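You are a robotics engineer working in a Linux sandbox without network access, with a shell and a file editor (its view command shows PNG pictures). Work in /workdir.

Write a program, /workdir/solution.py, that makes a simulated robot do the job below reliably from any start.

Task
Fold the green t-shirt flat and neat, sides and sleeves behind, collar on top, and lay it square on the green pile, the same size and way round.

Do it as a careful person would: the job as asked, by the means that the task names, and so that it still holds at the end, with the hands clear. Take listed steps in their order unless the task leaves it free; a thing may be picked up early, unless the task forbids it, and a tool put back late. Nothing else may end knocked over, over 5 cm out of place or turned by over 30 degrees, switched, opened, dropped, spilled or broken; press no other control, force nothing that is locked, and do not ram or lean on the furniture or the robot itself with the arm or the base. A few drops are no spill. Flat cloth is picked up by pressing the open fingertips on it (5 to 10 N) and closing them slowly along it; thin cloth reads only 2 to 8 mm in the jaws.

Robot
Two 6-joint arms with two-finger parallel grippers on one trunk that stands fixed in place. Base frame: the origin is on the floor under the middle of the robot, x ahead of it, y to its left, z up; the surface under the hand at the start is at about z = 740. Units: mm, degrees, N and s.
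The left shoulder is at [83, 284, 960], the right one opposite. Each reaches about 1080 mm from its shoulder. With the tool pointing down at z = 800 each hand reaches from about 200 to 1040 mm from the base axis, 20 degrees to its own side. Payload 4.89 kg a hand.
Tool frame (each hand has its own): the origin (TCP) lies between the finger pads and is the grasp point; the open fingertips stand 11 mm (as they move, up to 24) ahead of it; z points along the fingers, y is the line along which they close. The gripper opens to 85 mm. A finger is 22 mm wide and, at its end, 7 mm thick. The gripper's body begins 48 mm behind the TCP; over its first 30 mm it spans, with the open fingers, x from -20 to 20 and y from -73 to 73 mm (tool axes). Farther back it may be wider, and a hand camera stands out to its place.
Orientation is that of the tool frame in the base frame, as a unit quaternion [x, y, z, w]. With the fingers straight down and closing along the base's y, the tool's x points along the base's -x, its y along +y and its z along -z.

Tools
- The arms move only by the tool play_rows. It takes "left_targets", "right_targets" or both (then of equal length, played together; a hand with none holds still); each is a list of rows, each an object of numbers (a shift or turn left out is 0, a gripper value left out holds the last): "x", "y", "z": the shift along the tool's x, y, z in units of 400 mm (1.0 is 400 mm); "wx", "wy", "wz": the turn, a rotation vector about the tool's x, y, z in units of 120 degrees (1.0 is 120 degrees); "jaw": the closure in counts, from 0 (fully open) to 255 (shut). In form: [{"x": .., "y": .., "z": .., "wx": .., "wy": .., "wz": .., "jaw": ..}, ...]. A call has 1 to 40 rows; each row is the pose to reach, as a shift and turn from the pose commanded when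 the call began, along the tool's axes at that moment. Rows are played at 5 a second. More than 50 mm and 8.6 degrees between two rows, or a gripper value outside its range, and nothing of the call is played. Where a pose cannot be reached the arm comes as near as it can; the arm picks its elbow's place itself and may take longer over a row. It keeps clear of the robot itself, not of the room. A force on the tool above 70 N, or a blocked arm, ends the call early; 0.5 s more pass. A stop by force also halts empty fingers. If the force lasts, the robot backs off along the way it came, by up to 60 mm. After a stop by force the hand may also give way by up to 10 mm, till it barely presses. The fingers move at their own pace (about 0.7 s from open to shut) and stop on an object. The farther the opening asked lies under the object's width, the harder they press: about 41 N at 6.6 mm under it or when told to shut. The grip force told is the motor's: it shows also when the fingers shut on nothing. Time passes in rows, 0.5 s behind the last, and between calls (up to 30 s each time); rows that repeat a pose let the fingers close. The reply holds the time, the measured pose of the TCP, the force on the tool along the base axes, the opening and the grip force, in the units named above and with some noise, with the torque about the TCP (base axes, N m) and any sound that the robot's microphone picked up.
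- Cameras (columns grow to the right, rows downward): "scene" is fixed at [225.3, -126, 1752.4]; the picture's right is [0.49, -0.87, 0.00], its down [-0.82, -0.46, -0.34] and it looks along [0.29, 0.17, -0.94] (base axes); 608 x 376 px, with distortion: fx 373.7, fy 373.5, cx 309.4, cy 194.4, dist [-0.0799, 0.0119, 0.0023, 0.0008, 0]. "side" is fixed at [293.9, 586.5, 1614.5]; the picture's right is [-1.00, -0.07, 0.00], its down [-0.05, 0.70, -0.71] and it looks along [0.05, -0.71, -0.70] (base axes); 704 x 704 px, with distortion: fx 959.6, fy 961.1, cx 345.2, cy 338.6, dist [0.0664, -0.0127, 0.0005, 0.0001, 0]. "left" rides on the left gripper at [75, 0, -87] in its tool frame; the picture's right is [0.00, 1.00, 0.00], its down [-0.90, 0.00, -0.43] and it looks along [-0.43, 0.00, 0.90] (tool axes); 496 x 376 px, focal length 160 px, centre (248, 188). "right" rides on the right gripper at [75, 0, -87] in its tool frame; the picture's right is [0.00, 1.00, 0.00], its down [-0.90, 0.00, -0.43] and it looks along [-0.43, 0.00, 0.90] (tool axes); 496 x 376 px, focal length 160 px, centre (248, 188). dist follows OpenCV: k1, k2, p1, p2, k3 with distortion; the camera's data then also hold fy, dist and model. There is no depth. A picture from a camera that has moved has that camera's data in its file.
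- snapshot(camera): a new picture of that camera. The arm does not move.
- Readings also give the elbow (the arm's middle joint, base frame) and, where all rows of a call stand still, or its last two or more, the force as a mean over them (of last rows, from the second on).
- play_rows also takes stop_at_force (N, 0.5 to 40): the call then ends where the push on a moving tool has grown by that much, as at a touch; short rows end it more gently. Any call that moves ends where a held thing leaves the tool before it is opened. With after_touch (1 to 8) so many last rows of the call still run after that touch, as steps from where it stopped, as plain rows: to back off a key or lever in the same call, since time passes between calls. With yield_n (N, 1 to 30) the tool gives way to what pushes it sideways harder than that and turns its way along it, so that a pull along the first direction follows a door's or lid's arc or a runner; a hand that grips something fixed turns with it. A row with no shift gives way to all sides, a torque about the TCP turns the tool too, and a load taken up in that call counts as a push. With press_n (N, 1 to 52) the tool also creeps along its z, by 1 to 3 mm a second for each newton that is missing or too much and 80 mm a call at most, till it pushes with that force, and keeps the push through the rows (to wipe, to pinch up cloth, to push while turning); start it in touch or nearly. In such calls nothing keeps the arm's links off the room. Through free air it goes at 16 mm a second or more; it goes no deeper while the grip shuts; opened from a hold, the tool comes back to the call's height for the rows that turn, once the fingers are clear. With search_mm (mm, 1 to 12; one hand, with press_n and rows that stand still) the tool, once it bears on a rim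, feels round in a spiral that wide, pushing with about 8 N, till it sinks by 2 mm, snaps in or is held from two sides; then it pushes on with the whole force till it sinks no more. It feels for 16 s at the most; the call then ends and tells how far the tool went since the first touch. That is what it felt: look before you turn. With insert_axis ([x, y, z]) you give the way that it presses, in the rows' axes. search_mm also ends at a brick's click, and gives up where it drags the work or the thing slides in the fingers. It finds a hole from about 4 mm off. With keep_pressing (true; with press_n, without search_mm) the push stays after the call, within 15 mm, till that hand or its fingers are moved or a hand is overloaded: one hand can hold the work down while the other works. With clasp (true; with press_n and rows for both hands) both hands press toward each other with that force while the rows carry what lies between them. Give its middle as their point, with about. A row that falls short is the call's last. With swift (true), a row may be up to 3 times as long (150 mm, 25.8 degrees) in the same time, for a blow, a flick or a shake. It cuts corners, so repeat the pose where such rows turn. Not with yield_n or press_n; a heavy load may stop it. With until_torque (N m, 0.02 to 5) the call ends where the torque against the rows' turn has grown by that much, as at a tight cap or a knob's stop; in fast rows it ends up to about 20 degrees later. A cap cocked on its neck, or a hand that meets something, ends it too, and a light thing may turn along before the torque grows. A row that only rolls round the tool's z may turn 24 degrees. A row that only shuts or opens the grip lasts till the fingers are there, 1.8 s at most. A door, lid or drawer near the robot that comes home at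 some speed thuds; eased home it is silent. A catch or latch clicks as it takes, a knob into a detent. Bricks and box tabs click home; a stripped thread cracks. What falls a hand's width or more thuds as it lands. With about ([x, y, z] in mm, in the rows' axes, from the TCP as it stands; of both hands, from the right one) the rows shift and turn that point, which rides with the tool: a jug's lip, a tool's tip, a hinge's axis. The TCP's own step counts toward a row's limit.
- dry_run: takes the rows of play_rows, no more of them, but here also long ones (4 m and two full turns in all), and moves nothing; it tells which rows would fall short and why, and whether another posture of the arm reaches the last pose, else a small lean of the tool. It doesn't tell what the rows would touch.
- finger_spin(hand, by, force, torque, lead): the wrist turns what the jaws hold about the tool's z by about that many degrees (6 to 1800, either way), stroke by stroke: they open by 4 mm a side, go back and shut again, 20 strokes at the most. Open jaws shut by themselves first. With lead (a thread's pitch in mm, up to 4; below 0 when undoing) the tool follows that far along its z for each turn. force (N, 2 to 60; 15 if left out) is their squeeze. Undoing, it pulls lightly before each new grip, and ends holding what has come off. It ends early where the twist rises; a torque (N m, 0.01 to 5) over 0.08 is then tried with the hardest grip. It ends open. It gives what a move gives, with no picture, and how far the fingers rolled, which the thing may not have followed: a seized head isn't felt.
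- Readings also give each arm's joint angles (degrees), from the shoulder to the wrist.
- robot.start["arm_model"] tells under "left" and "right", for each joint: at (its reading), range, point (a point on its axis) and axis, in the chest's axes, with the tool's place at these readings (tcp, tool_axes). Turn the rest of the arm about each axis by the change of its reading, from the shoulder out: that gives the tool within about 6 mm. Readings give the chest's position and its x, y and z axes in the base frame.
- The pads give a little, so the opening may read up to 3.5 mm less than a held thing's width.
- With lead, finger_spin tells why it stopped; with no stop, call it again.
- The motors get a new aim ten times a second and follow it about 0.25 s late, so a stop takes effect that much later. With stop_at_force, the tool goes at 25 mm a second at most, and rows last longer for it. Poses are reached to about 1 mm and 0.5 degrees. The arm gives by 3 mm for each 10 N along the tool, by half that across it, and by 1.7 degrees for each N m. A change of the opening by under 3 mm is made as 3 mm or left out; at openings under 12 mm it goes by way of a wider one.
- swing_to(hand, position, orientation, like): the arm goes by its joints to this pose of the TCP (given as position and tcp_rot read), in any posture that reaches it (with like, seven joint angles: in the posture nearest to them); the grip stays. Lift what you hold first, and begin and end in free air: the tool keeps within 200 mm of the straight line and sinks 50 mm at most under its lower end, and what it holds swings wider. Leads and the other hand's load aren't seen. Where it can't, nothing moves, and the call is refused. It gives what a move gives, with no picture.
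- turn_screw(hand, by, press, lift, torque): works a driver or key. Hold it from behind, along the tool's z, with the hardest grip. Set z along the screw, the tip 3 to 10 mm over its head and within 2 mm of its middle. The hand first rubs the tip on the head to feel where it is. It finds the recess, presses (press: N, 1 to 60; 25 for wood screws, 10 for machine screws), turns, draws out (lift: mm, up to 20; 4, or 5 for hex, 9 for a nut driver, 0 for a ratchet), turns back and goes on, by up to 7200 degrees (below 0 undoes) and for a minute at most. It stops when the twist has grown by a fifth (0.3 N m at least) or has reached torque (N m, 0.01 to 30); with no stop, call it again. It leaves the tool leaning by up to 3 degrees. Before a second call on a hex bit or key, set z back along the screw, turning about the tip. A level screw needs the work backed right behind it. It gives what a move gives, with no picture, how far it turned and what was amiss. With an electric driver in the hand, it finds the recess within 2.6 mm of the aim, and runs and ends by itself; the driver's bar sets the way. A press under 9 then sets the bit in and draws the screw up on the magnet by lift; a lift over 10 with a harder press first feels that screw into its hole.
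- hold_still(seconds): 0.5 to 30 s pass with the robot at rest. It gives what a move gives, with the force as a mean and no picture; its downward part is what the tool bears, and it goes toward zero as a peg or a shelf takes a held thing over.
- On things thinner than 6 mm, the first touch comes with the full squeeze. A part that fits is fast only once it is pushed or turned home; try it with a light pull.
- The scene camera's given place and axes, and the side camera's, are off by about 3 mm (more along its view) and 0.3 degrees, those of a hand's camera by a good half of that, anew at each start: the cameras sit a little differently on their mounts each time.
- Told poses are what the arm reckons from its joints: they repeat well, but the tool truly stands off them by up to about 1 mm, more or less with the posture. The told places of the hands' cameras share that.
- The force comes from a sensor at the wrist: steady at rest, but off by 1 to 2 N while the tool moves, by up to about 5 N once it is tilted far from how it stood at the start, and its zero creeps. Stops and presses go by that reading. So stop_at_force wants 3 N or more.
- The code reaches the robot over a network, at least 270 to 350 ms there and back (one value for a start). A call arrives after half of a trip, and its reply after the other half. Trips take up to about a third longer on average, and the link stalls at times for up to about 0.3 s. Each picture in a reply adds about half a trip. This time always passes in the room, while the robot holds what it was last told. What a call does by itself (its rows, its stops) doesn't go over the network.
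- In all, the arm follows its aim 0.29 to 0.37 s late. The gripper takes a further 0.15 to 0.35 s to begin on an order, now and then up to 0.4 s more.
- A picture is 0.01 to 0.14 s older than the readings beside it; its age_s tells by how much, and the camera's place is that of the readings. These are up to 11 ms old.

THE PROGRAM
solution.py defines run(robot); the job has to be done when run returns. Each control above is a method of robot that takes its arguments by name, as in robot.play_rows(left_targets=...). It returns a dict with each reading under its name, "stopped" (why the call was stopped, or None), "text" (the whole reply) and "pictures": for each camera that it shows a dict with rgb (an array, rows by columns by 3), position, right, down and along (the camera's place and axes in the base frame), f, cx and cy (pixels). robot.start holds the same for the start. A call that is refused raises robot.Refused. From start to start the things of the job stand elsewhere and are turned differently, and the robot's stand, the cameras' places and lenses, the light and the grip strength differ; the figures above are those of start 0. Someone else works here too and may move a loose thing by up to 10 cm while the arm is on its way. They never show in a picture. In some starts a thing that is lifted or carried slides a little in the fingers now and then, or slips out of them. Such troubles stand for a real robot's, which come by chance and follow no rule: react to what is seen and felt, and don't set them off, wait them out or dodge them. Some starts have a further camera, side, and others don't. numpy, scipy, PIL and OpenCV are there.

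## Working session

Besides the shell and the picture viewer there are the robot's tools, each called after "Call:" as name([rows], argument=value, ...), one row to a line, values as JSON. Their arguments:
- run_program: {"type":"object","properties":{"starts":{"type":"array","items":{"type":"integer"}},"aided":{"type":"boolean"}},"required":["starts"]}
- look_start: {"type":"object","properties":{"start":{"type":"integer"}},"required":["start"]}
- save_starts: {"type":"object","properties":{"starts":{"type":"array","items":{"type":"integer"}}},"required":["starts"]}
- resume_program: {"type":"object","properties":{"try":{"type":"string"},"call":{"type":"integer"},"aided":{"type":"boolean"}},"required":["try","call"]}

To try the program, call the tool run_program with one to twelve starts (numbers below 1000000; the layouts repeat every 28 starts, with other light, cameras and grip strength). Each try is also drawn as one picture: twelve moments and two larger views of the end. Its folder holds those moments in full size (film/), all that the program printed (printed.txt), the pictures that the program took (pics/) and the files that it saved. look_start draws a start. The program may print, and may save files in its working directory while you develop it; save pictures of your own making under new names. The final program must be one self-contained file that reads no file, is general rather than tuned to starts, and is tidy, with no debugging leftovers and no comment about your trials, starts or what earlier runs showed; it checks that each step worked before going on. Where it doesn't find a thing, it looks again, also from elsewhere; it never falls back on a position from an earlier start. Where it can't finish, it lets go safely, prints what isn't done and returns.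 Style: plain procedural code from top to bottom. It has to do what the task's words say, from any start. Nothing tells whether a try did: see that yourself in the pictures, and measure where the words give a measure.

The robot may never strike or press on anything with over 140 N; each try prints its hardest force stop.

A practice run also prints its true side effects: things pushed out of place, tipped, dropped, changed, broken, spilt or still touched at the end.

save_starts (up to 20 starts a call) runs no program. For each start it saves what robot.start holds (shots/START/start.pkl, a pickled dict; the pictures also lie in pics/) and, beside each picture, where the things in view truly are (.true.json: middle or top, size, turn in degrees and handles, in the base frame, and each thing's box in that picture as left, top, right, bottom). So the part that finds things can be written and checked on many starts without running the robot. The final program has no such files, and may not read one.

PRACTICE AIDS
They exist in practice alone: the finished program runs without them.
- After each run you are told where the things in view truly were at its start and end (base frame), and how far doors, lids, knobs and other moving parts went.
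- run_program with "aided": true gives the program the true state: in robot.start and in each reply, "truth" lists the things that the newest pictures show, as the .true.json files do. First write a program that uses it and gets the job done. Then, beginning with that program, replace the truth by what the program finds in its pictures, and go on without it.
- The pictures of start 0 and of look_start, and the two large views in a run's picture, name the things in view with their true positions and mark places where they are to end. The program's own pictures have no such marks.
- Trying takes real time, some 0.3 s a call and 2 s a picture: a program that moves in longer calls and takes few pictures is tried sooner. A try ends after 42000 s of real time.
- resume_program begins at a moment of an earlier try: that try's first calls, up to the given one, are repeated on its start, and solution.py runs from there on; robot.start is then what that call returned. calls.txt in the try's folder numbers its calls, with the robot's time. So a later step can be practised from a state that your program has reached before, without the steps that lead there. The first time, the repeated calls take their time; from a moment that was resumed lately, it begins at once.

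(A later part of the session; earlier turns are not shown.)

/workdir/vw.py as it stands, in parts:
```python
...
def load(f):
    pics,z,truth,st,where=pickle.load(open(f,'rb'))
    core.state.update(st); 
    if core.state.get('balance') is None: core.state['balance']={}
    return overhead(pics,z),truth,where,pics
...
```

```bash
cd /workdir; cat dev.py variants.py; echo ------; cat mock.py; echo -----; cat lay.py; echo ------; cat vw.py; echo -----; cat fin.py; echo -----; cat lg.py; echo ----; cat hm.py; echo ----; cat h1.py
```

```text
# ================================================================ dev hooks
import os as _os, sys as _sys, time as _time, pickle as _pickle, traceback as _tb
_run, _overhead, _plan = run, overhead, plan
_D = dict(n=0, v=0, t0=0, truth=None)
def _shirt():
    for t in _D['truth'] or []:
        if t['name'] == 'green t-shirt': return t
def _where():
    return '/'.join(f.name for f in _tb.extract_stack()[:-2] if f.name in globals() and f.name not in ('run', 'play', 'move', 'spread') and not f.name.startswith('_'))
class _Log:
    def __init__(s, robot): s.robot = robot; s.start = robot.start; s.Refused = robot.Refused
    def __getattr__(s, name):
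        def call(**kw):
            r = getattr(s.robot, name)(**kw); _D['n'] += 1
            if r.get('truth'): _D['truth'] = r['truth']
            if 'time' in r:
                P = [arm(h, np.array(r[h + '_position']), Rotation.from_quat(r[h + '_tcp_rot'])) for h in HANDS]
                print(f"#{_D['n']} [{_time.time() - _D['t0']:.0f}s] {_where()} t={r['time']}", *[f"{h[0]} {r[h + '_position']} F{r[h + '_ft_force']} o{r[h + '_opening']}" for h in HANDS], 'gap %.0f' % gap(P[0][0], P[1][0])[0], flush=True)
                extra = [l for l in r['text'].split('\n') if l and not l.startswith(('left_', 'right_', 'time', 'chest', 'left joints', 'right joints'))]
                if extra: print('    !', extra, [r[h + '_tcp_rot'] for h in HANDS])
            return r
        return call
def overhead(pictures, z=TABLE + 4):
    view = _overhead(pictures, z); w = _where()
    if 'still_there' in w: return view
    _D['v'] += 1; name = 'v%02d' % _D['v']; t = _shirt()
    print('    view', name, 'after call', _D['n'], w, *(['truth', t['own_corners'], 'neck', t['neck'], 'open', t['lies_open'], 'top', t['top_z']] if t else []))
    _pickle.dump(([{k: v for k, v in p.items() if k != 'whole'} for p in pictures], z, _D['truth'], {k: state.get(k) for k in ('table', 'pile', 'balance')}, w), open(name + '.pkl', 'wb'))
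    return view
def plan(ways, holding=()):
    poses, room = _plan(ways, holding)
    print('    plan room %.0f' % room, *['\n      %s %s' % (h, [(int(arm(h, *q[-1])[1][0]), int(np.degrees(np.arccos(np.clip(-q[-1][1].apply(UP)[2], -1, 1)))), int(roll_of(h, q[-1]))) for q in w]) for h, w in poses.items()])
    return poses, room
def run(robot):
    _sys.stdout = open('log.txt', 'w', buffering=1); _D['t0'] = _time.time(); _D['truth'] = robot.start.get('truth')
    np.set_printoptions(precision=2, suppress=True, legacy='1.25')
    k = int(_os.getcwd().split('start')[-1].split('_')[0]); exec(open('/workdir/variants.py').read(), dict(VAR=VAR, k=k)); print('VAR', VAR)
    print([t for t in _D['truth'] or [] if t['name'].startswith('folded')][:1])
    _run(_Log(robot))
i = k
end, waist, short = [(-1, 80, 2), (-1, 68, 2), (1, 90, 5)][i % 3]
VAR.update(rounds=4, skews=[(0, 12, 24, 36), (12, 24, 36)][(i // 3) % 2], end=end, waist=waist, short=short, shoulder=0, bite=8)
------
"""Kinematic stand-in for the robot: catches programming errors before a slow run. The table shows recorded views."""
import pickle, sys, os, json, numpy as np, cv2
from scipy.spatial.transform import Rotation as Rot
sys.path.insert(0,'/workdir')
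import solution as s
class Robot:
    class Refused(Exception): pass
    def __init__(me,k):
        me.start=pickle.load(open(f'/workdir/shots/{k}/start.pkl','rb'))
        f=[f for f in os.listdir(f'/workdir/shots/{k}/pics') if 'scene' in f and 'true' in f][0]
        me.truth=json.load(open(f'/workdir/shots/{k}/pics/'+f))['things']; me.start['truth']=me.truth
        me.pose={h:(np.array(me.start[h+'_position']),Rot.from_quat(me.start[h+'_tcp_rot'])) for h in ('left','right')}; me.t=0
        me.cam={}; me.open={'left':85.,'right':85.}; me.stage=0
        for h in me.pose:
            pic=me.start['pictures'][h]; p,R=me.pose[h]
            me.cam[h]={k:R.inv().apply(np.array(pic[k])-(p if k=='position' else 0)) for k in ('position','right','down','along')}
        me.pile=[t for t in me.truth if t['name'].startswith('folded')][0]; me.heap=np.array(me.truth[0]['centre'][:2])
        me.near=({0:188,1:182,2:290,3:346,4:336,5:530,6:588,7:288,8:192,9:244,11:394,15:244,23:338,13:536,12:490}.get(k%28,me.heap[0]-215),me.heap[1]+600)
    def world(me):
        im=np.zeros((660,1000,3),np.float32)+[120,118,115]; near,left=me.near; G=s.GRID
        im[(G[...,0]>near)&(G[...,0]<near+700)&(G[...,1]<left)&(G[...,1]>left-1400)]=s.WOOD; im=np.ascontiguousarray(im,np.float32)
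        def poly(pts,o,a,c=(55,88,62)):
            u=s.toward(a); cv2.fillPoly(im,[(s.to_pixels(np.array([o+p[0]*u+p[1]*s.left_of(u) for p in pts]))*16).astype(np.int32)],c,shift=4)
        box=lambda a,b,w:[(a,-w),(b,-w),(b,w),(a,w)]
        def packet(o,a): poly(box(-122,122,107),o,a); poly([(-40,-25),(30,0),(-40,25)],o,a,(230,160,50)); poly(box(-70,-48,36),o,a,(220,220,215))
        packet(np.array(me.pile['centre'][:2]),me.pile['yaw']+90); me.flat=im.copy()
        im[:]=0
        half=[(0,172),(290,172),(290,215),(400,272),(445,175),(470,55),(455,0)]; full=half+[(u,-v) for u,v in half[::-1]]
        st=me.stage
        if st==0: poly([(-90,0),(-60,-90),(20,-110),(100,-30),(60,60),(0,150),(-40,60)],me.heap,0)
        else:
            H=s.work_place()
            if me.open['left']<10 and st==1: poly([(100,-60),(100,60),(500,40),(500,-40)],np.array([max(near+200,520),max(H[1],-200)]),90)
            elif st==1: poly([(0,-270),(0,270),(-20,270),(-330,-100)] if me.apex else box(-330,0,168),np.array([min(max(near+15,370)+460,975),H[1]+260]),0)
            elif st==2 and me.apex: poly(box(-330,0,168),np.array([min(max(near+15,370)+460,975),H[1]+260]),0)
            else:
                st-=me.apex
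                if st==2: poly(full,H,90)
                if st==3: poly([(u,max(v,-107)) for u,v in full],H,90)
                if st==4: poly([(u,np.clip(v,-107,107)) for u,v in full],H,90)
                if st==5: poly([(max(u,225),np.clip(v,-107,107)) for u,v in full],H,90)
        return im
    apex=0
    def reply(me):
        r=dict(stopped=None,text='',time=round(me.t,1),pictures={})
        for h,(p,R) in me.pose.items():
            r[h+'_position']=np.round(p,1).tolist(); r[h+'_tcp_rot']=R.as_quat().tolist(); r[h+'_ft_force']=[0,0,0]; r[h+'_opening']=me.open[h]; r[h+'_ft_torque']=[0,0,0]
        return r
    def play_rows(me,left_targets=None,right_targets=None,swift=False,**kw):
        if left_targets and right_targets: assert len(left_targets)==len(right_targets)
        for h,t in (('left',left_targets),('right',right_targets)):
            if not t: continue
            if 'stop_at_force' in kw: t=t[:max(1,len(t)//2)]
            assert 1<=len(t)<=40; p0,R0=me.pose[h]; p,R=p0,R0; n=len(t)
            for q in t:
                p1=p0+R0.apply(np.array([q.get(k,0) for k in 'xyz'])*400); R1=R0*Rot.from_rotvec(np.radians(np.array([q.get('w'+k,0) for k in 'xyz'])*120))
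                m=3 if swift else 1
                assert np.linalg.norm(p1-p)<=50*m and np.degrees((R.inv()*R1).magnitude())<=8.6*m,(np.linalg.norm(p1-p),np.degrees((R.inv()*R1).magnitude()))
                assert 0<=q.get('jaw',0)<=255
                if 'jaw' in q:
                    if me.open[h]<10 and q['jaw']<255: assert 'let_go' in [f.name for f in __import__('traceback').extract_stack()],'opened a holding hand'
                    if h=='left' and q['jaw']==255 and me.open[h]>10: me.stage+=1
                    me.open[h]=3. if q['jaw']==255 else 30.
                p,R=p1,R1
            me.pose[h]=(p,R)
        me.t+=n*.2+.8; return me.reply()
    def hold_still(me,seconds): me.t+=seconds; return me.reply()
    def snapshot(me,camera):
        pic=dict(me.start['pictures'][camera])
        if camera in me.pose:
            p,R=me.pose[camera]
            for k,v in me.cam[camera].items(): pic[k]=(R.apply(v)+(p if k=='position' else 0)).tolist()
            H,W=pic['rgb'].shape[:2]; v,u=np.mgrid[0:H,0:W]; shirt=me.world()
            d=np.array(pic['along'])+((u-pic['cx'])/pic['f'])[...,None]*np.array(pic['right'])+((v-pic['cy'])/pic['f'])[...,None]*np.array(pic['down'])
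            def at(im,z):
                P=np.array(pic['position'])+d*((z-pic['position'][2])/np.minimum(d[...,2],-1e-3))[...,None]; q=s.to_pixels(P[...,:2]).astype(np.float32)
                return cv2.remap(im,q[...,0],q[...,1],cv2.INTER_NEAREST)
            base=me.flat.copy(); pm=~((base==s.WOOD).all(-1)|(base[...,0]==120)); pile=base*pm[...,None]; base[pm]=s.WOOD
            out=at(base,740)
            for im,z in ((shirt,744),(pile.astype(np.float32),781)):
                o=at(im,z); out=np.where(o.sum(-1,keepdims=True)>0,o,out)
            pic['rgb']=cv2.GaussianBlur(out,(0,0),.6).astype(np.uint8)
        return dict(stopped=None,text='',pictures={camera:pic},truth=me.truth)
if __name__=='__main__':
    k=int(sys.argv[1]); os.makedirs(f'/tmp/m_start{k}',exist_ok=True); os.chdir(f'/tmp/m_start{k}')
    r=Robot(k); r.apex=int(sys.argv[2]) if len(sys.argv)>2 else 0; s.run(r)
-----
import json,glob,pickle,time,numpy as np,core
from core import *
NEAR={0:188,1:182,2:290,3:346,4:336,5:530,6:588,7:288,8:192,9:244,11:394,15:244,23:338,13:536,12:490}
TAB={}
for f in sorted(glob.glob('/workdir/runs/00[78]_start*/v06.pkl')):
    TAB[int(f.split('start')[1].split('/')[0])]=pickle.load(open(f,'rb'))[3]['table']
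def setup(k):
    t=json.load(open(glob.glob(f'/workdir/shots/{k}/pics/*scene.true.json')[0]))['things']
    p=[x for x in t if x['name'].startswith('folded')][0]; heap=np.array(t[0]['centre'][:2])
    near=NEAR.get(k,max(185,heap[0]-215))
    state['table']=TAB.get(k) or dict(near=near,far=near+700,left=heap[1]+600,right=heap[1]-800)
    state['pile']=dict(centre=np.array(p['centre'][:2]),ahead=toward(p['yaw']+90),length=227,width=205,top=781)
    return heap
def report(poses):
    poses={h:sum(w,[]) for h,w in poses.items()}
    L,R=[[arm(h,*q) for q in poses[h]] for h in HANDS]
    lean=lambda h:max(int(np.degrees(np.arccos(np.clip(-q[1].apply(UP)[2],-1,1)))) for q in poses[h])
    return 'roomL',min(int(a[1][0]) for a in L),'roomR',min(int(a[1][0]) for a in R),'gap',min(int(gap(a[0],b[0])[0]) for a,b in zip(L,R)),'lean',lean('left'),lean('right')
if __name__=='__main__':
    for k in range(28):
        heap=setup(k); place=work_place(); print(k,{a:int(b) for a,b in state['table'].items()},'heap',heap.round(),'pile',state['pile']['centre'].round(),round(bearing(state['pile']['ahead'])),'place',place.round())
------
import sys, pickle, glob, re, cv2, numpy as np, core
from core import *
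def load(f):
    pics,z,truth,st,where=pickle.load(open(f,'rb'))
    core.state.update(st); 
    if core.state.get('balance') is None: core.state['balance']={}
    return overhead(pics,z),truth,where,pics
def tile(f,half=330,size=330,centre=None):
    view,truth,where,pics=load(f)
    t=[x for x in truth or [] if x['name']=='green t-shirt']
    im=np.clip(view['image']*1.3,0,255).astype(np.uint8)[...,::-1].copy()
    c=centre
    if c is None:
        m=shirt_in(view) if state.get('pile') else None
        if where=='' or 'check' in where or m is None: c=state['pile']['centre'] if state.get('pile') else xy(700,0)
        else: c=(GRID[m].min(0)+GRID[m].max(0))/2
    k=size/(2*half/PIXEL)
    px=to_pixels(np.array(c,float))
    M=np.array([[k,0,size/2-k*px[0]],[0,k,size/2-k*px[1]]],np.float32)
    out=cv2.warpAffine(im,M,(size,size),flags=cv2.INTER_CUBIC)
    def P(p): q=to_pixels(np.array(p[:2],float)); return tuple(int(v) for v in (M[:,:2]@q+M[:,2]))
    if t:
        for i,p in enumerate(t[0]['own_corners']): cv2.circle(out,P(p),3,(0,0,255) if i<2 else (255,0,255),-1); cv2.putText(out,str(i),P(p),0,.4,(255,255,255),1)
        cv2.circle(out,P(t[0]['neck']),3,(255,255,0),-1)
    if state.get('pile'): cv2.polylines(out,[np.array([P(p) for p in pile_corners()])],True,(0,255,255),1)
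    cv2.putText(out,re.sub(r'runs/|start|.pkl','',f)+' '+where[-22:],(3,12),0,.38,(0,255,255),1)
    return out
if __name__=='__main__':
    out,cols,half,size=sys.argv[1],*map(int,sys.argv[2:5])
    fs=[]
    for a in sys.argv[5:]:
        if ':' in a:
            d,i,j=a.split(':'); L=sorted(glob.glob(f'runs/{d}/v*.pkl'))[int(i) if i else None:int(j) if j else None]; fs+=L+[None]*((-len(L))%cols if len(L)>1 else 0)
        else: fs+=sorted(glob.glob(a))
    ims=[tile(f,half,size) if f else np.zeros((size,size,3),np.uint8) for f in fs]
    ims+=[np.zeros((size,size,3),np.uint8)]*((-len(ims))%cols)
    cv2.imwrite(f'pics/{out}.png',np.vstack([np.hstack(ims[i:i+cols]) for i in range(0,len(ims),cols)]))
-----
import sys,glob,pickle,numpy as np
from core import *
for d in sys.argv[1:]:
    f=sorted(glob.glob(f'runs/{d}/v*.pkl'))[-1]; t=pickle.load(open(f,'rb'))[2]
    s=[x for x in t if x['name']=='green t-shirt']; p=[x for x in t if x['name'].startswith('folded')]
    if not s or not p: print(d,'-'); continue
    s=s[0]; p=max(p,key=lambda x:x['centre'][2]); a=toward(p['yaw']+90); M=np.array([a,left_of(a)]); c=np.array(p['centre'][:2])
    L=lambda q:tuple(int(round(v)) for v in M@(np.array(q[:2])-c))
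    print(d,'mid',L(s['centre']),'corners',sorted(L(q) for q in s['corners']),'hem',[L(q) for q in s['own_corners'][:2]],'neck',L(s['neck']),int(s['neck'][2]-781),'top',int(s['top_z']-781),'open',s['lies_open'])
-----
import sys,re
f=sys.argv[1]; a=int(sys.argv[2]) if len(sys.argv)>2 else 0; b=int(sys.argv[3]) if len(sys.argv)>3 else 9999
n=0
for l in open(f'runs/{f}/log.txt'):
    m=re.match(r'#(\d+)',l)
    if m: n=int(m.group(1))
    if not a<=n<=b or l.startswith('      ') : continue
    
    l=re.sub(r'(-?\d+)\.\d(?=[,\]])',r'\1',l.rstrip()); l=l.replace(', ',',')
    print(l[:190])
----
import sys, pickle, cv2, numpy as np, core
from core import *
def heights(pics, centre, half=170, z0=735, z1=850, win=4.0):
    g=np.arange(half,-half-1,-2.0); P=np.stack(np.meshgrid(g,g,indexing='ij'),-1)+centre
    pp=[]
    for p in pics:
        a=np.log(p['rgb'].astype(np.float32).sum(-1)+10); a=cv2.GaussianBlur(a,(0,0),.6)-cv2.GaussianBlur(a,(0,0),3); a/=np.sqrt(cv2.GaussianBlur(a*a,(0,0),4))+1e-3
        pp.append(dict(p,rgb=a))
    zs=np.arange(z0,z1,1.0); C=[]
    for z in zs:
        S=[sample(p,np.dstack([P,np.full(P.shape[:2],z)]).astype(np.float32)) for p in pp]
        c=0;n=0
        for i in range(len(S)):
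            for j in range(i):
                w=S[i][1]&S[j][1]; c=c+S[i][0]*S[j][0]*w; n=n+w
        C.append(cv2.GaussianBlur((c/np.maximum(n,1)).astype(np.float32),(0,0),win))
    C=gaussian_filter1d(np.array(C),1.5,axis=0); H=cv2.medianBlur(zs[C.argmax(0)].astype(np.float32),5)
    im=0;n=0
    for p in pics:
        s,w=sample(p,np.dstack([P,H]).astype(np.float32)); im=im+s*w[...,None]; n=n+w
    return H,C.max(0),im/np.maximum(n,1)[...,None],P
if __name__=='__main__':
    out=[]
    for k in (0,1,2,3):
        a=pickle.load(open(f'runs/007_start{k}/v04.pkl','rb')); 
        b=pickle.load(open(f'runs/007_start{k}/v06.pkl','rb'))
        print([ (p['name'],np.round(p['position'])) for p in a[0]+b[0]])
----
import sys,glob
from vw import *
from hm import heights
out=[]
for f in sys.argv[2:]:
    view,truth,where,pics=load('runs/'+f+'.pkl'); t=[x for x in truth if x['name']=='green t-shirt'][0]
    c=np.array(t['centre'][:2]); base=781 if t['centre'][2]>775 else 740
    H,C,im,P=heights(pics,c,170,base-45 if base>760 else 735,base+70)
    col=cv2.applyColorMap(np.clip((H-base)*5,0,255).astype(np.uint8),cv2.COLORMAP_JET)
    a=cv2.resize(np.clip(im*1.4,0,255).astype(np.uint8)[...,::-1],None,fx=2,fy=2,interpolation=cv2.INTER_CUBIC); b=cv2.resize(col,None,fx=2,fy=2)
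    m=norm(P-c)<100
    cv2.putText(a,f+' top %d'%(t['top_z']-base),(3,12),0,.4,(0,255,255),1); cv2.putText(b,'med %d max %d'%(np.median(H[m])-base,np.percentile(H[m],99)-base),(3,12),0,.4,(255,255,255),1)
    out.append(np.vstack([a,b]))
cv2.imwrite('pics/%s.png'%sys.argv[1],np.hstack(out))
```

```bash
cd /workdir; ls runs | tail -30; ls runs/011_start24 runs/011_start24/film; python3 fin.py 011_start24 011_start27 011_start28 011_start30 011_start31; python3 lay.py
```

```text
008_start23
009_start0
009_start1
009_start2
009_start3
010_start24
010_start25
010_start26
010_start27
010_start28
010_start29
010_start30
010_start31
010_start32
010_start33
010_start34
010_start35
011_start24
011_start25
011_start26
011_start27
011_start28
011_start29
011_start30
011_start31
011_start32
011_start33
011_start34
011_start35
mock
runs/011_start24:
calls.txt
film
film.png
log.txt
pics
printed.txt
solution.py
v01.pkl
v02.pkl
v03.pkl
v04.pkl
v05.pkl
v06.pkl
v07.pkl
v08.pkl
v09.pkl
v10.pkl
v11.pkl
v12.pkl
v13.pkl

runs/011_start24/film:
00_0s.png
01_13s.png
02_36s.png
03_50s.png
04_67s.png
05_80s.png
06_102s.png
07_117s.png
08_139s.png
09_162s.png
10_188s.png
11_202s.png
011_start24 mid (-12, -2) corners [(-121, -92), (-114, 96), (97, -114), (97, 102)] hem [(86, 75), (89, -117)] neck (100, -21) 2 top 36 open 0.28
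011_start27 mid (-15, 1) corners [(-124, -83), (-124, 94), (81, -118), (102, 102)] hem [(74, 25), (91, -65)] neck (106, -13) 2 top 37 open 0.27
011_start28 mid (-8, 1) corners [(-124, -78), (-109, 93), (80, -123), (97, 127)] hem [(80, 49), (80, -61)] neck (115, -20) 2 top 36 open 0.3
011_start30 mid (-20, -1) corners [(-129, -80), (-122, 98), (74, -103), (81, 113)] hem [(85, 30), (93, -56)] neck (101, -6) 8 top 38 open 0.27
011_start31 mid (-23, -2) corners [(-135, 84), (-125, -77), (71, 121), (77, -118)] hem [(75, 15), (65, -98)] neck (89, 8) 4 top 39 open 0.26
0 {'near': 188, 'far': 902, 'left': 652, 'right': -756} heap [404.  13.] pile [ 486. -365.] -24 place [ 555. -155.]
1 {'near': 190, 'far': 908, 'left': 548, 'right': -856} heap [366. -85.] pile [ 428. -357.] 15 place [ 555. -159.]
2 {'near': 288, 'far': 1008, 'left': 648, 'right': -756} heap [557.  42.] pile [ 616. -265.] -15 place [588. -67.]
3 {'near': 338, 'far': 1058, 'left': 502, 'right': -902} heap [592. -86.] pile [ 620. -555.] 11 place [ 638. -180.]
4 {'near': 342, 'far': 1060, 'left': 648, 'right': -758} heap [555. -35.] pile [ 586. -389.] 8 place [ 642. -180.]
5 {'near': 538, 'far': 1258, 'left': 598, 'right': -804} heap [705.  26.] pile [ 734. -291.] 1 place [ 778. -117.]
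6 {'near': 586, 'far': 1310, 'left': 750, 'right': -648} heap [801. 141.] pile [ 906. -247.] -5 place [826. -31.]
7 {'near': 286, 'far': 1004, 'left': 650, 'right': -756} heap [526.   5.] pile [ 583. -383.] -17 place [ 586. -180.]
8 {'near': 190, 'far': 908, 'left': 748, 'right': -654} heap [461.  93.] pile [ 483. -262.] -23 place [555. -53.]
9 {'near': 242, 'far': 958, 'left': 596, 'right': -802} heap [474. -42.] pile [ 457. -395.] -3 place [ 555. -180.]
10 {'near': 338, 'far': 1058, 'left': 598, 'right': -804} heap [631. -44.] pile [ 659. -412.] 28 place [ 638. -180.]
11 {'near': 392, 'far': 1114, 'left': 698, 'right': -700} heap [597.  30.] pile [ 648. -232.] -15 place [692. -34.]
12 {'near': 492, 'far': 1204, 'left': 746, 'right': -654} heap [747. 117.] pile [ 698. -286.] -19 place [732. -82.]
13 {'near': 538, 'far': 1254, 'left': 598, 'right': -806} heap [720.  30.] pile [ 777. -309.] -17 place [ 778. -108.]
14 {'near': 338, 'far': 1058, 'left': 798, 'right': -602} heap [590. 167.] pile [ 641. -230.] 18 place [638. -27.]
15 {'near': 238, 'far': 960, 'left': 800, 'right': -604} heap [472. 232.] pile [ 500. -120.] 15 place [555.  78.]
16 {'near': 242, 'far': 958, 'left': 646, 'right': -752} heap [406. -13.] pile [ 565. -277.] 31 place [555. -61.]
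17 {'near': 192, 'far': 906, 'left': 546, 'right': -856} heap [443. -71.] pile [ 416. -391.] 22 place [ 555. -180.]
18 {'near': 236, 'far': 958, 'left': 704, 'right': -700} heap [427.  59.] pile [ 485. -265.] 8 place [555. -78.]
19 {'near': 240, 'far': 958, 'left': 598, 'right': -806} heap [517.  11.] pile [ 433. -369.] 18 place [ 555. -166.]
20 {'near': 438, 'far': 1158, 'left': 600, 'right': -806} heap [667.  26.] pile [ 644. -474.] 25 place [ 700. -180.]
21 {'near': 238, 'far': 960, 'left': 600, 'right': -804} heap [451. -32.] pile [ 457. -385.] -8 place [ 555. -180.]
22 {'near': 342, 'far': 1054, 'left': 598, 'right': -798} heap [507.  17.] pile [ 603. -454.] -21 place [ 642. -180.]
23 {'near': 340, 'far': 1060, 'left': 400, 'right': -1004} heap [ 535. -173.] pile [ 582. -604.] 19 place [ 640. -180.]
24 {'near': 331, 'far': 1031, 'left': 641, 'right': -759} heap [546.  41.] pile [ 540. -440.] 17 place [ 631. -180.]
25 {'near': 466, 'far': 1166, 'left': 686, 'right': -714} heap [681.  86.] pile [ 759. -379.] 6 place [ 706. -180.]
26 {'near': 191, 'far': 891, 'left': 585, 'right': -815} heap [406. -15.] pile [ 523. -392.] 6 place [ 555. -180.]
27 {'near': 391, 'far': 1091, 'left': 492, 'right': -908} heap [ 606. -108.] pile [ 641. -443.] -6 place [ 691. -180.]
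```

```bash
cd /workdir; python3 vw.py a 7 300 270 011_start24:6: 011_start27:-7: 011_start28:-7: 011_start30:-7: 011_start31:-7: ; tail -20 runs/011_start24/printed.txt
```

```text
(no output)
```

View /workdir/pics/a.png

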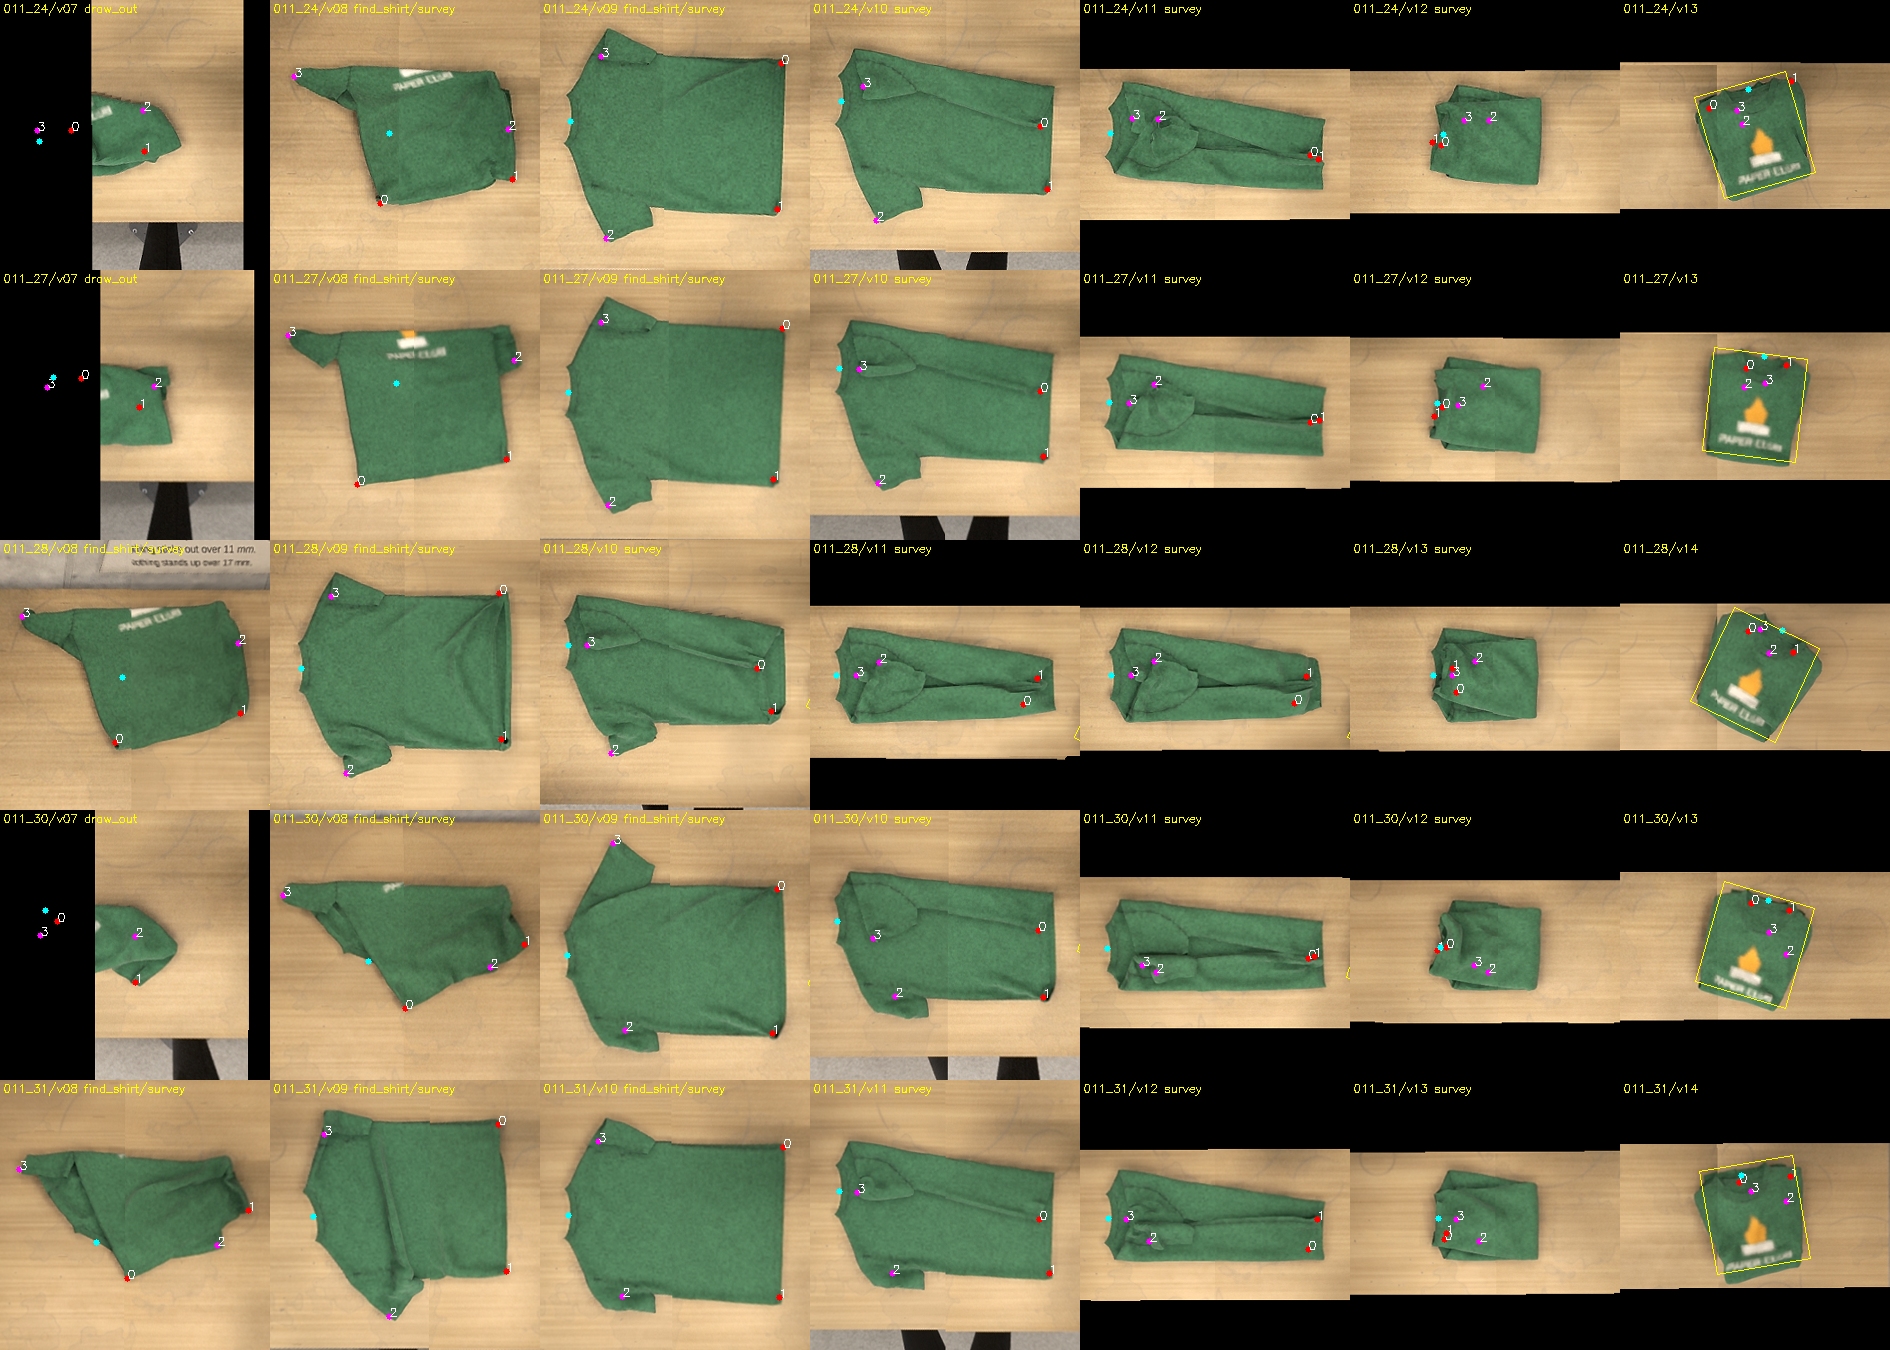

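View /workdir/runs/011_start24/film.png

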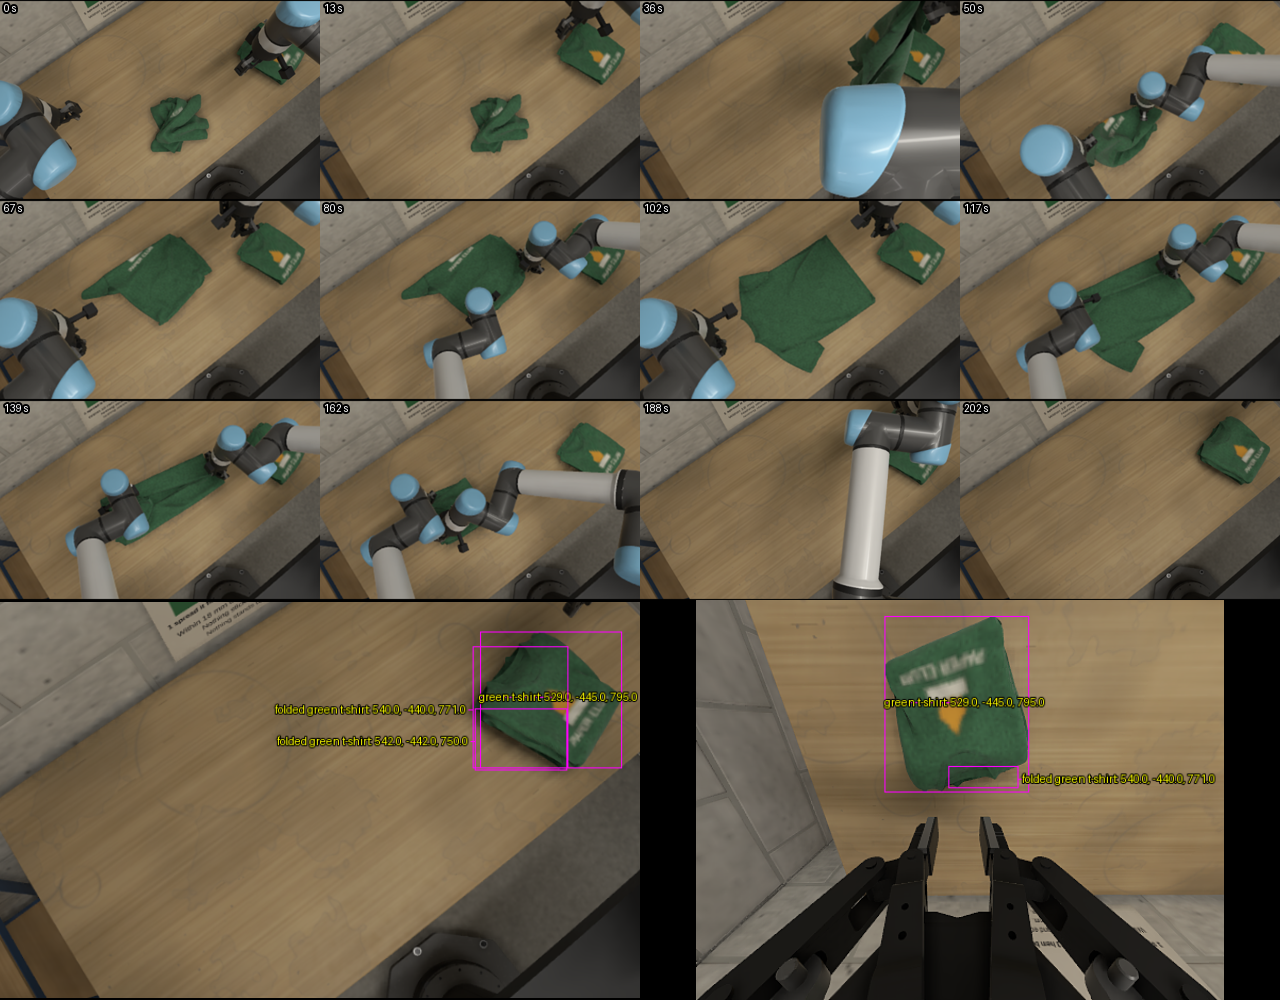

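```bash
cd /workdir; grep -h "    !" runs/0*/log.txt | sed -e 's/\[\[.*//' -e 's/[-0-9.]\+/N/g' | sort | uniq -c | sort -rn | head -30; python3 - <<'E'
import glob,pickle,numpy as np
for d in sorted(glob.glob('runs/0[01][178]_start*')):
    fs=sorted(glob.glob(d+'/v*.pkl'))
    if not fs: continue
    P=[];H=[]
    for f in fs:
        t=pickle.load(open(f,'rb'))[2] or []
        p=[x for x in t if x['name'].startswith('folded')]
        if p: p=max(p,key=lambda x:x['centre'][2]); P.append(p['centre'][:2]+[p['yaw']])
    P=np.array(P); print(d,np.ptp(P,axis=0).round(1),end=' | ')
t=pickle.load(open('runs/011_start24/v13.pkl','rb'))[2]
for x in t: print(x)
E
```

```text
     40     ! ["stopped in row N (right hand): the force on the tool changed by as much as was asked; the commanded pose now lies on the row's line, as far along as the tool got"]
     38     ! ["stopped in row N (left hand): the force on the tool changed by as much as was asked; the commanded pose now lies on the row's line, as far along as the tool got"]
     18     ! ["stopped in row N (left hand): the force on the tool changed by as much as was asked; the commanded pose now lies on the row's line, as far along as the tool got"] 
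     16     ! ['right hand out of reach, approached as far as the arm can: row N (row N: the arm would meet the other arm; short by N mm and N degrees)']
     15     ! ['right hand out of reach, approached as far as the arm can: row N (row N: joint N at its end (N is at the shoulder); short by N mm and N degrees)']
     13     ! ["stopped in row N (right hand): the force on the tool changed by as much as was asked; the commanded pose now lies on the row's line, as far along as the tool got"] 
      6     ! touch ["stopped in row N (left hand): the force on the tool changed by as much as was asked; the commanded pose now lies on the row's line, as far along as the tool got"]
      5     ! stretch ["stopped in row N (right hand): the force on the tool changed by as much as was asked; the commanded pose now lies on the row's line, as far along as the tool got"]
      4     ! stretch ["stopped in row N (left hand): the force on the tool changed by as much as was asked; the commanded pose now lies on the row's line, as far along as the tool got"]
      4     ! ['stops so far: N, the hardest at N N']
      4     ! ['left hand out of reach, approached as far as the arm can: row N (row N: joint N at its end (N is at the shoulder); short by N mm and N degrees)']
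      3     ! ['stops so far: N, the hardest at N N'] 
      3     ! ['right hand out of reach, approached as far as the arm can: row N (row N: joint N at its end (N is at the shoulder); short by N mm and N degrees)'] 
      3     ! ['left hand out of reach, approached as far as the arm can: row N (row N: the arm would meet the other arm; short by N mm and N degrees)'] 
      3     ! ['left hand out of reach, approached as far as the arm can: row N (row N: the arm would meet the other arm; short by N mm and N degrees)']
      3     ! ['left hand out of reach, approached as far as the arm can: row N (row N: joint N at its end (N is at the shoulder); short by N mm and N degrees)'] 
      2     ! ['right hand out of reach, approached as far as the arm can: row N (row N: the arm would meet the other arm; short by N mm and N degrees)'] 
      1     ! travel ['stops so far: N']
      1     ! travel ['right hand out of reach, approached as far as the arm can: row N (row N: the arm would meet the other arm; short by N mm and N degrees)']
      1     ! open ['stops so far: N']
      1     ! hemlift ['left hand out of reach, approached as far as the arm can: row N (row N: the arm would meet the other arm; short by N mm and N degrees)', 'right hand out of reach, approached as far as the arm can: row N (row N: the arm would meet the other arm; short by N mm and N degrees)', 'stops so far: N', 'stopped in row N (left hand): the arm was blocked (arm near the other arm); the commanded pose is now the measured one']
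      1     ! hemlay ['stops so far: N']
      1     ! down ['right hand out of reach, approached as far as the arm can: row N (row N: the arm would meet the other arm; short by N mm and N degrees)']
      1     ! ['stops so far: N, the hardest at N N', 'stopped in row N (left hand): the force on the tool passed its limit at N N (the readings are from after the stop) (hand on the other arm); the commanded pose is now the measured one']
      1     ! ['left hand out of reach, approached as far as the arm can: row N (row N: the arm would meet the other arm; short by N mm and N degrees)', 'stops so far: N']
      1     ! ['left hand out of reach, approached as far as the arm can: row N (row N: the arm would meet the other arm; short by N mm and N degrees)', 'right hand out of reach, approached as far as the arm can: row N (row N: the arm would meet the other arm; short by N mm and N degrees)'] 
      1     ! ['left hand out of reach, approached as far as the arm can: row N (row N: the arm would meet the other arm; short by N mm and N degrees)', 'right hand out of reach, approached as far as the arm can: row N (row N: the arm would meet the other arm; short by N mm and N degrees)']
      1     ! ['left hand out of reach, approached as far as the arm can: row N (row N: the arm would meet the other arm; short by N mm and N degrees)', 'right hand out of reach, approached as far as the arm can: row N (row N: the arm would meet the other arm; short by N mm and N degrees)', 'stops so far: N, the hardest at N N', 'stopped in row N (left hand): the force on the tool passed its limit at N N (the readings are from after the stop) (hand on the other arm); the commanded pose is now the measured one'] 
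      1     ! ['left hand out of reach, approached as far as the arm can: row N (row N: the arm would meet the other arm; short by N mm and N degrees)', 'right hand out of reach, approached as far as the arm can: row N (row N: the arm would meet the other arm; short by N mm and N degrees)', 'stops so far: N']
      1     ! ['left hand out of reach, approached as far as the arm can: row N (row N: the arm would meet the other arm; short by N mm and N degrees)', 'right hand out of reach, approached as far as the arm can: row N (row N: the arm would meet the other arm; short by N mm and N degrees)', 'stops so far: N', 'stopped in row N (left hand): the arm was blocked (arm near the other arm); the commanded pose is now the measured one']
runs/007_start0 [0. 0. 0.] | runs/007_start1 [0. 0. 0.] | runs/007_start10 [0. 0. 0.] | runs/007_start11 [0. 0. 0.] | runs/007_start2 [0. 0. 0.] | runs/007_start3 [0. 0. 0.] | runs/007_start4 [2. 0. 0.] | runs/007_start5 [0. 0. 0.] | runs/007_start6 [0. 0. 0.] | runs/007_start7 [1. 0. 0.] | runs/007_start8 [0. 0. 0.] | runs/007_start9 [0. 0. 0.] | runs/008_start12 [0. 0. 0.] | runs/008_start13 [0. 0. 0.] | runs/008_start14 [0. 0. 0.] | runs/008_start15 [0. 0. 0.] | runs/008_start16 [0. 0. 0.] | runs/008_start17 [0. 0. 0.] | runs/008_start18 [1. 0. 0.] | runs/008_start19 [0. 0. 0.] | runs/008_start20 [0. 0. 0.] | runs/008_start21 [0. 0. 0.] | runs/008_start22 [0. 0. 0.] | runs/008_start23 [0. 0. 0.] | runs/011_start24 [0. 0. 0.] | runs/011_start25 [0. 0. 0.] | runs/011_start26 [0. 0. 0.] | runs/011_start27 [0. 0. 0.] | runs/011_start28 [0. 0. 0.] | runs/011_start29 [0. 0. 0.] | runs/011_start30 [0. 0. 0.] | runs/011_start31 [0. 0. 0.] | runs/011_start32 [0. 0. 0.] | runs/011_start33 [0. 0. 0.] | runs/011_start34 [0. 0. 0.] | runs/011_start35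 [1. 0. 0.] | {'name': 'green t-shirt', 'centre': [529.0, -445.0, 795.0], 'corners': [[666.0, -521.0, 797.0], [603.0, -314.0, 795.0], [403.0, -382.0, 799.0], [451.0, -563.0, 791.0]], 'top_z': 817.0, 'own_corners': [[600.0, -343.0, 790.0], [659.0, -526.0, 792.0], [563.0, -417.0, 794.0], [594.0, -405.0, 807.0]], 'lies_open': 0.28, 'neck': [642.0, -431.0, 783.0]}
{'name': 'folded green t-shirt', 'centre': [540.0, -440.0, 771.0], 'size': [215.0, 244.0, 21.0], 'yaw': -73.0, 'tilt': 0, 'foot_top_z': [761.0, 781.0]}
{'name': 'folded green t-shirt', 'centre': [542.0, -442.0, 750.0], 'size': [215.0, 244.0, 21.0], 'yaw': -75.0, 'tilt': 0, 'foot_top_z': [738.0, 762.0]}
```

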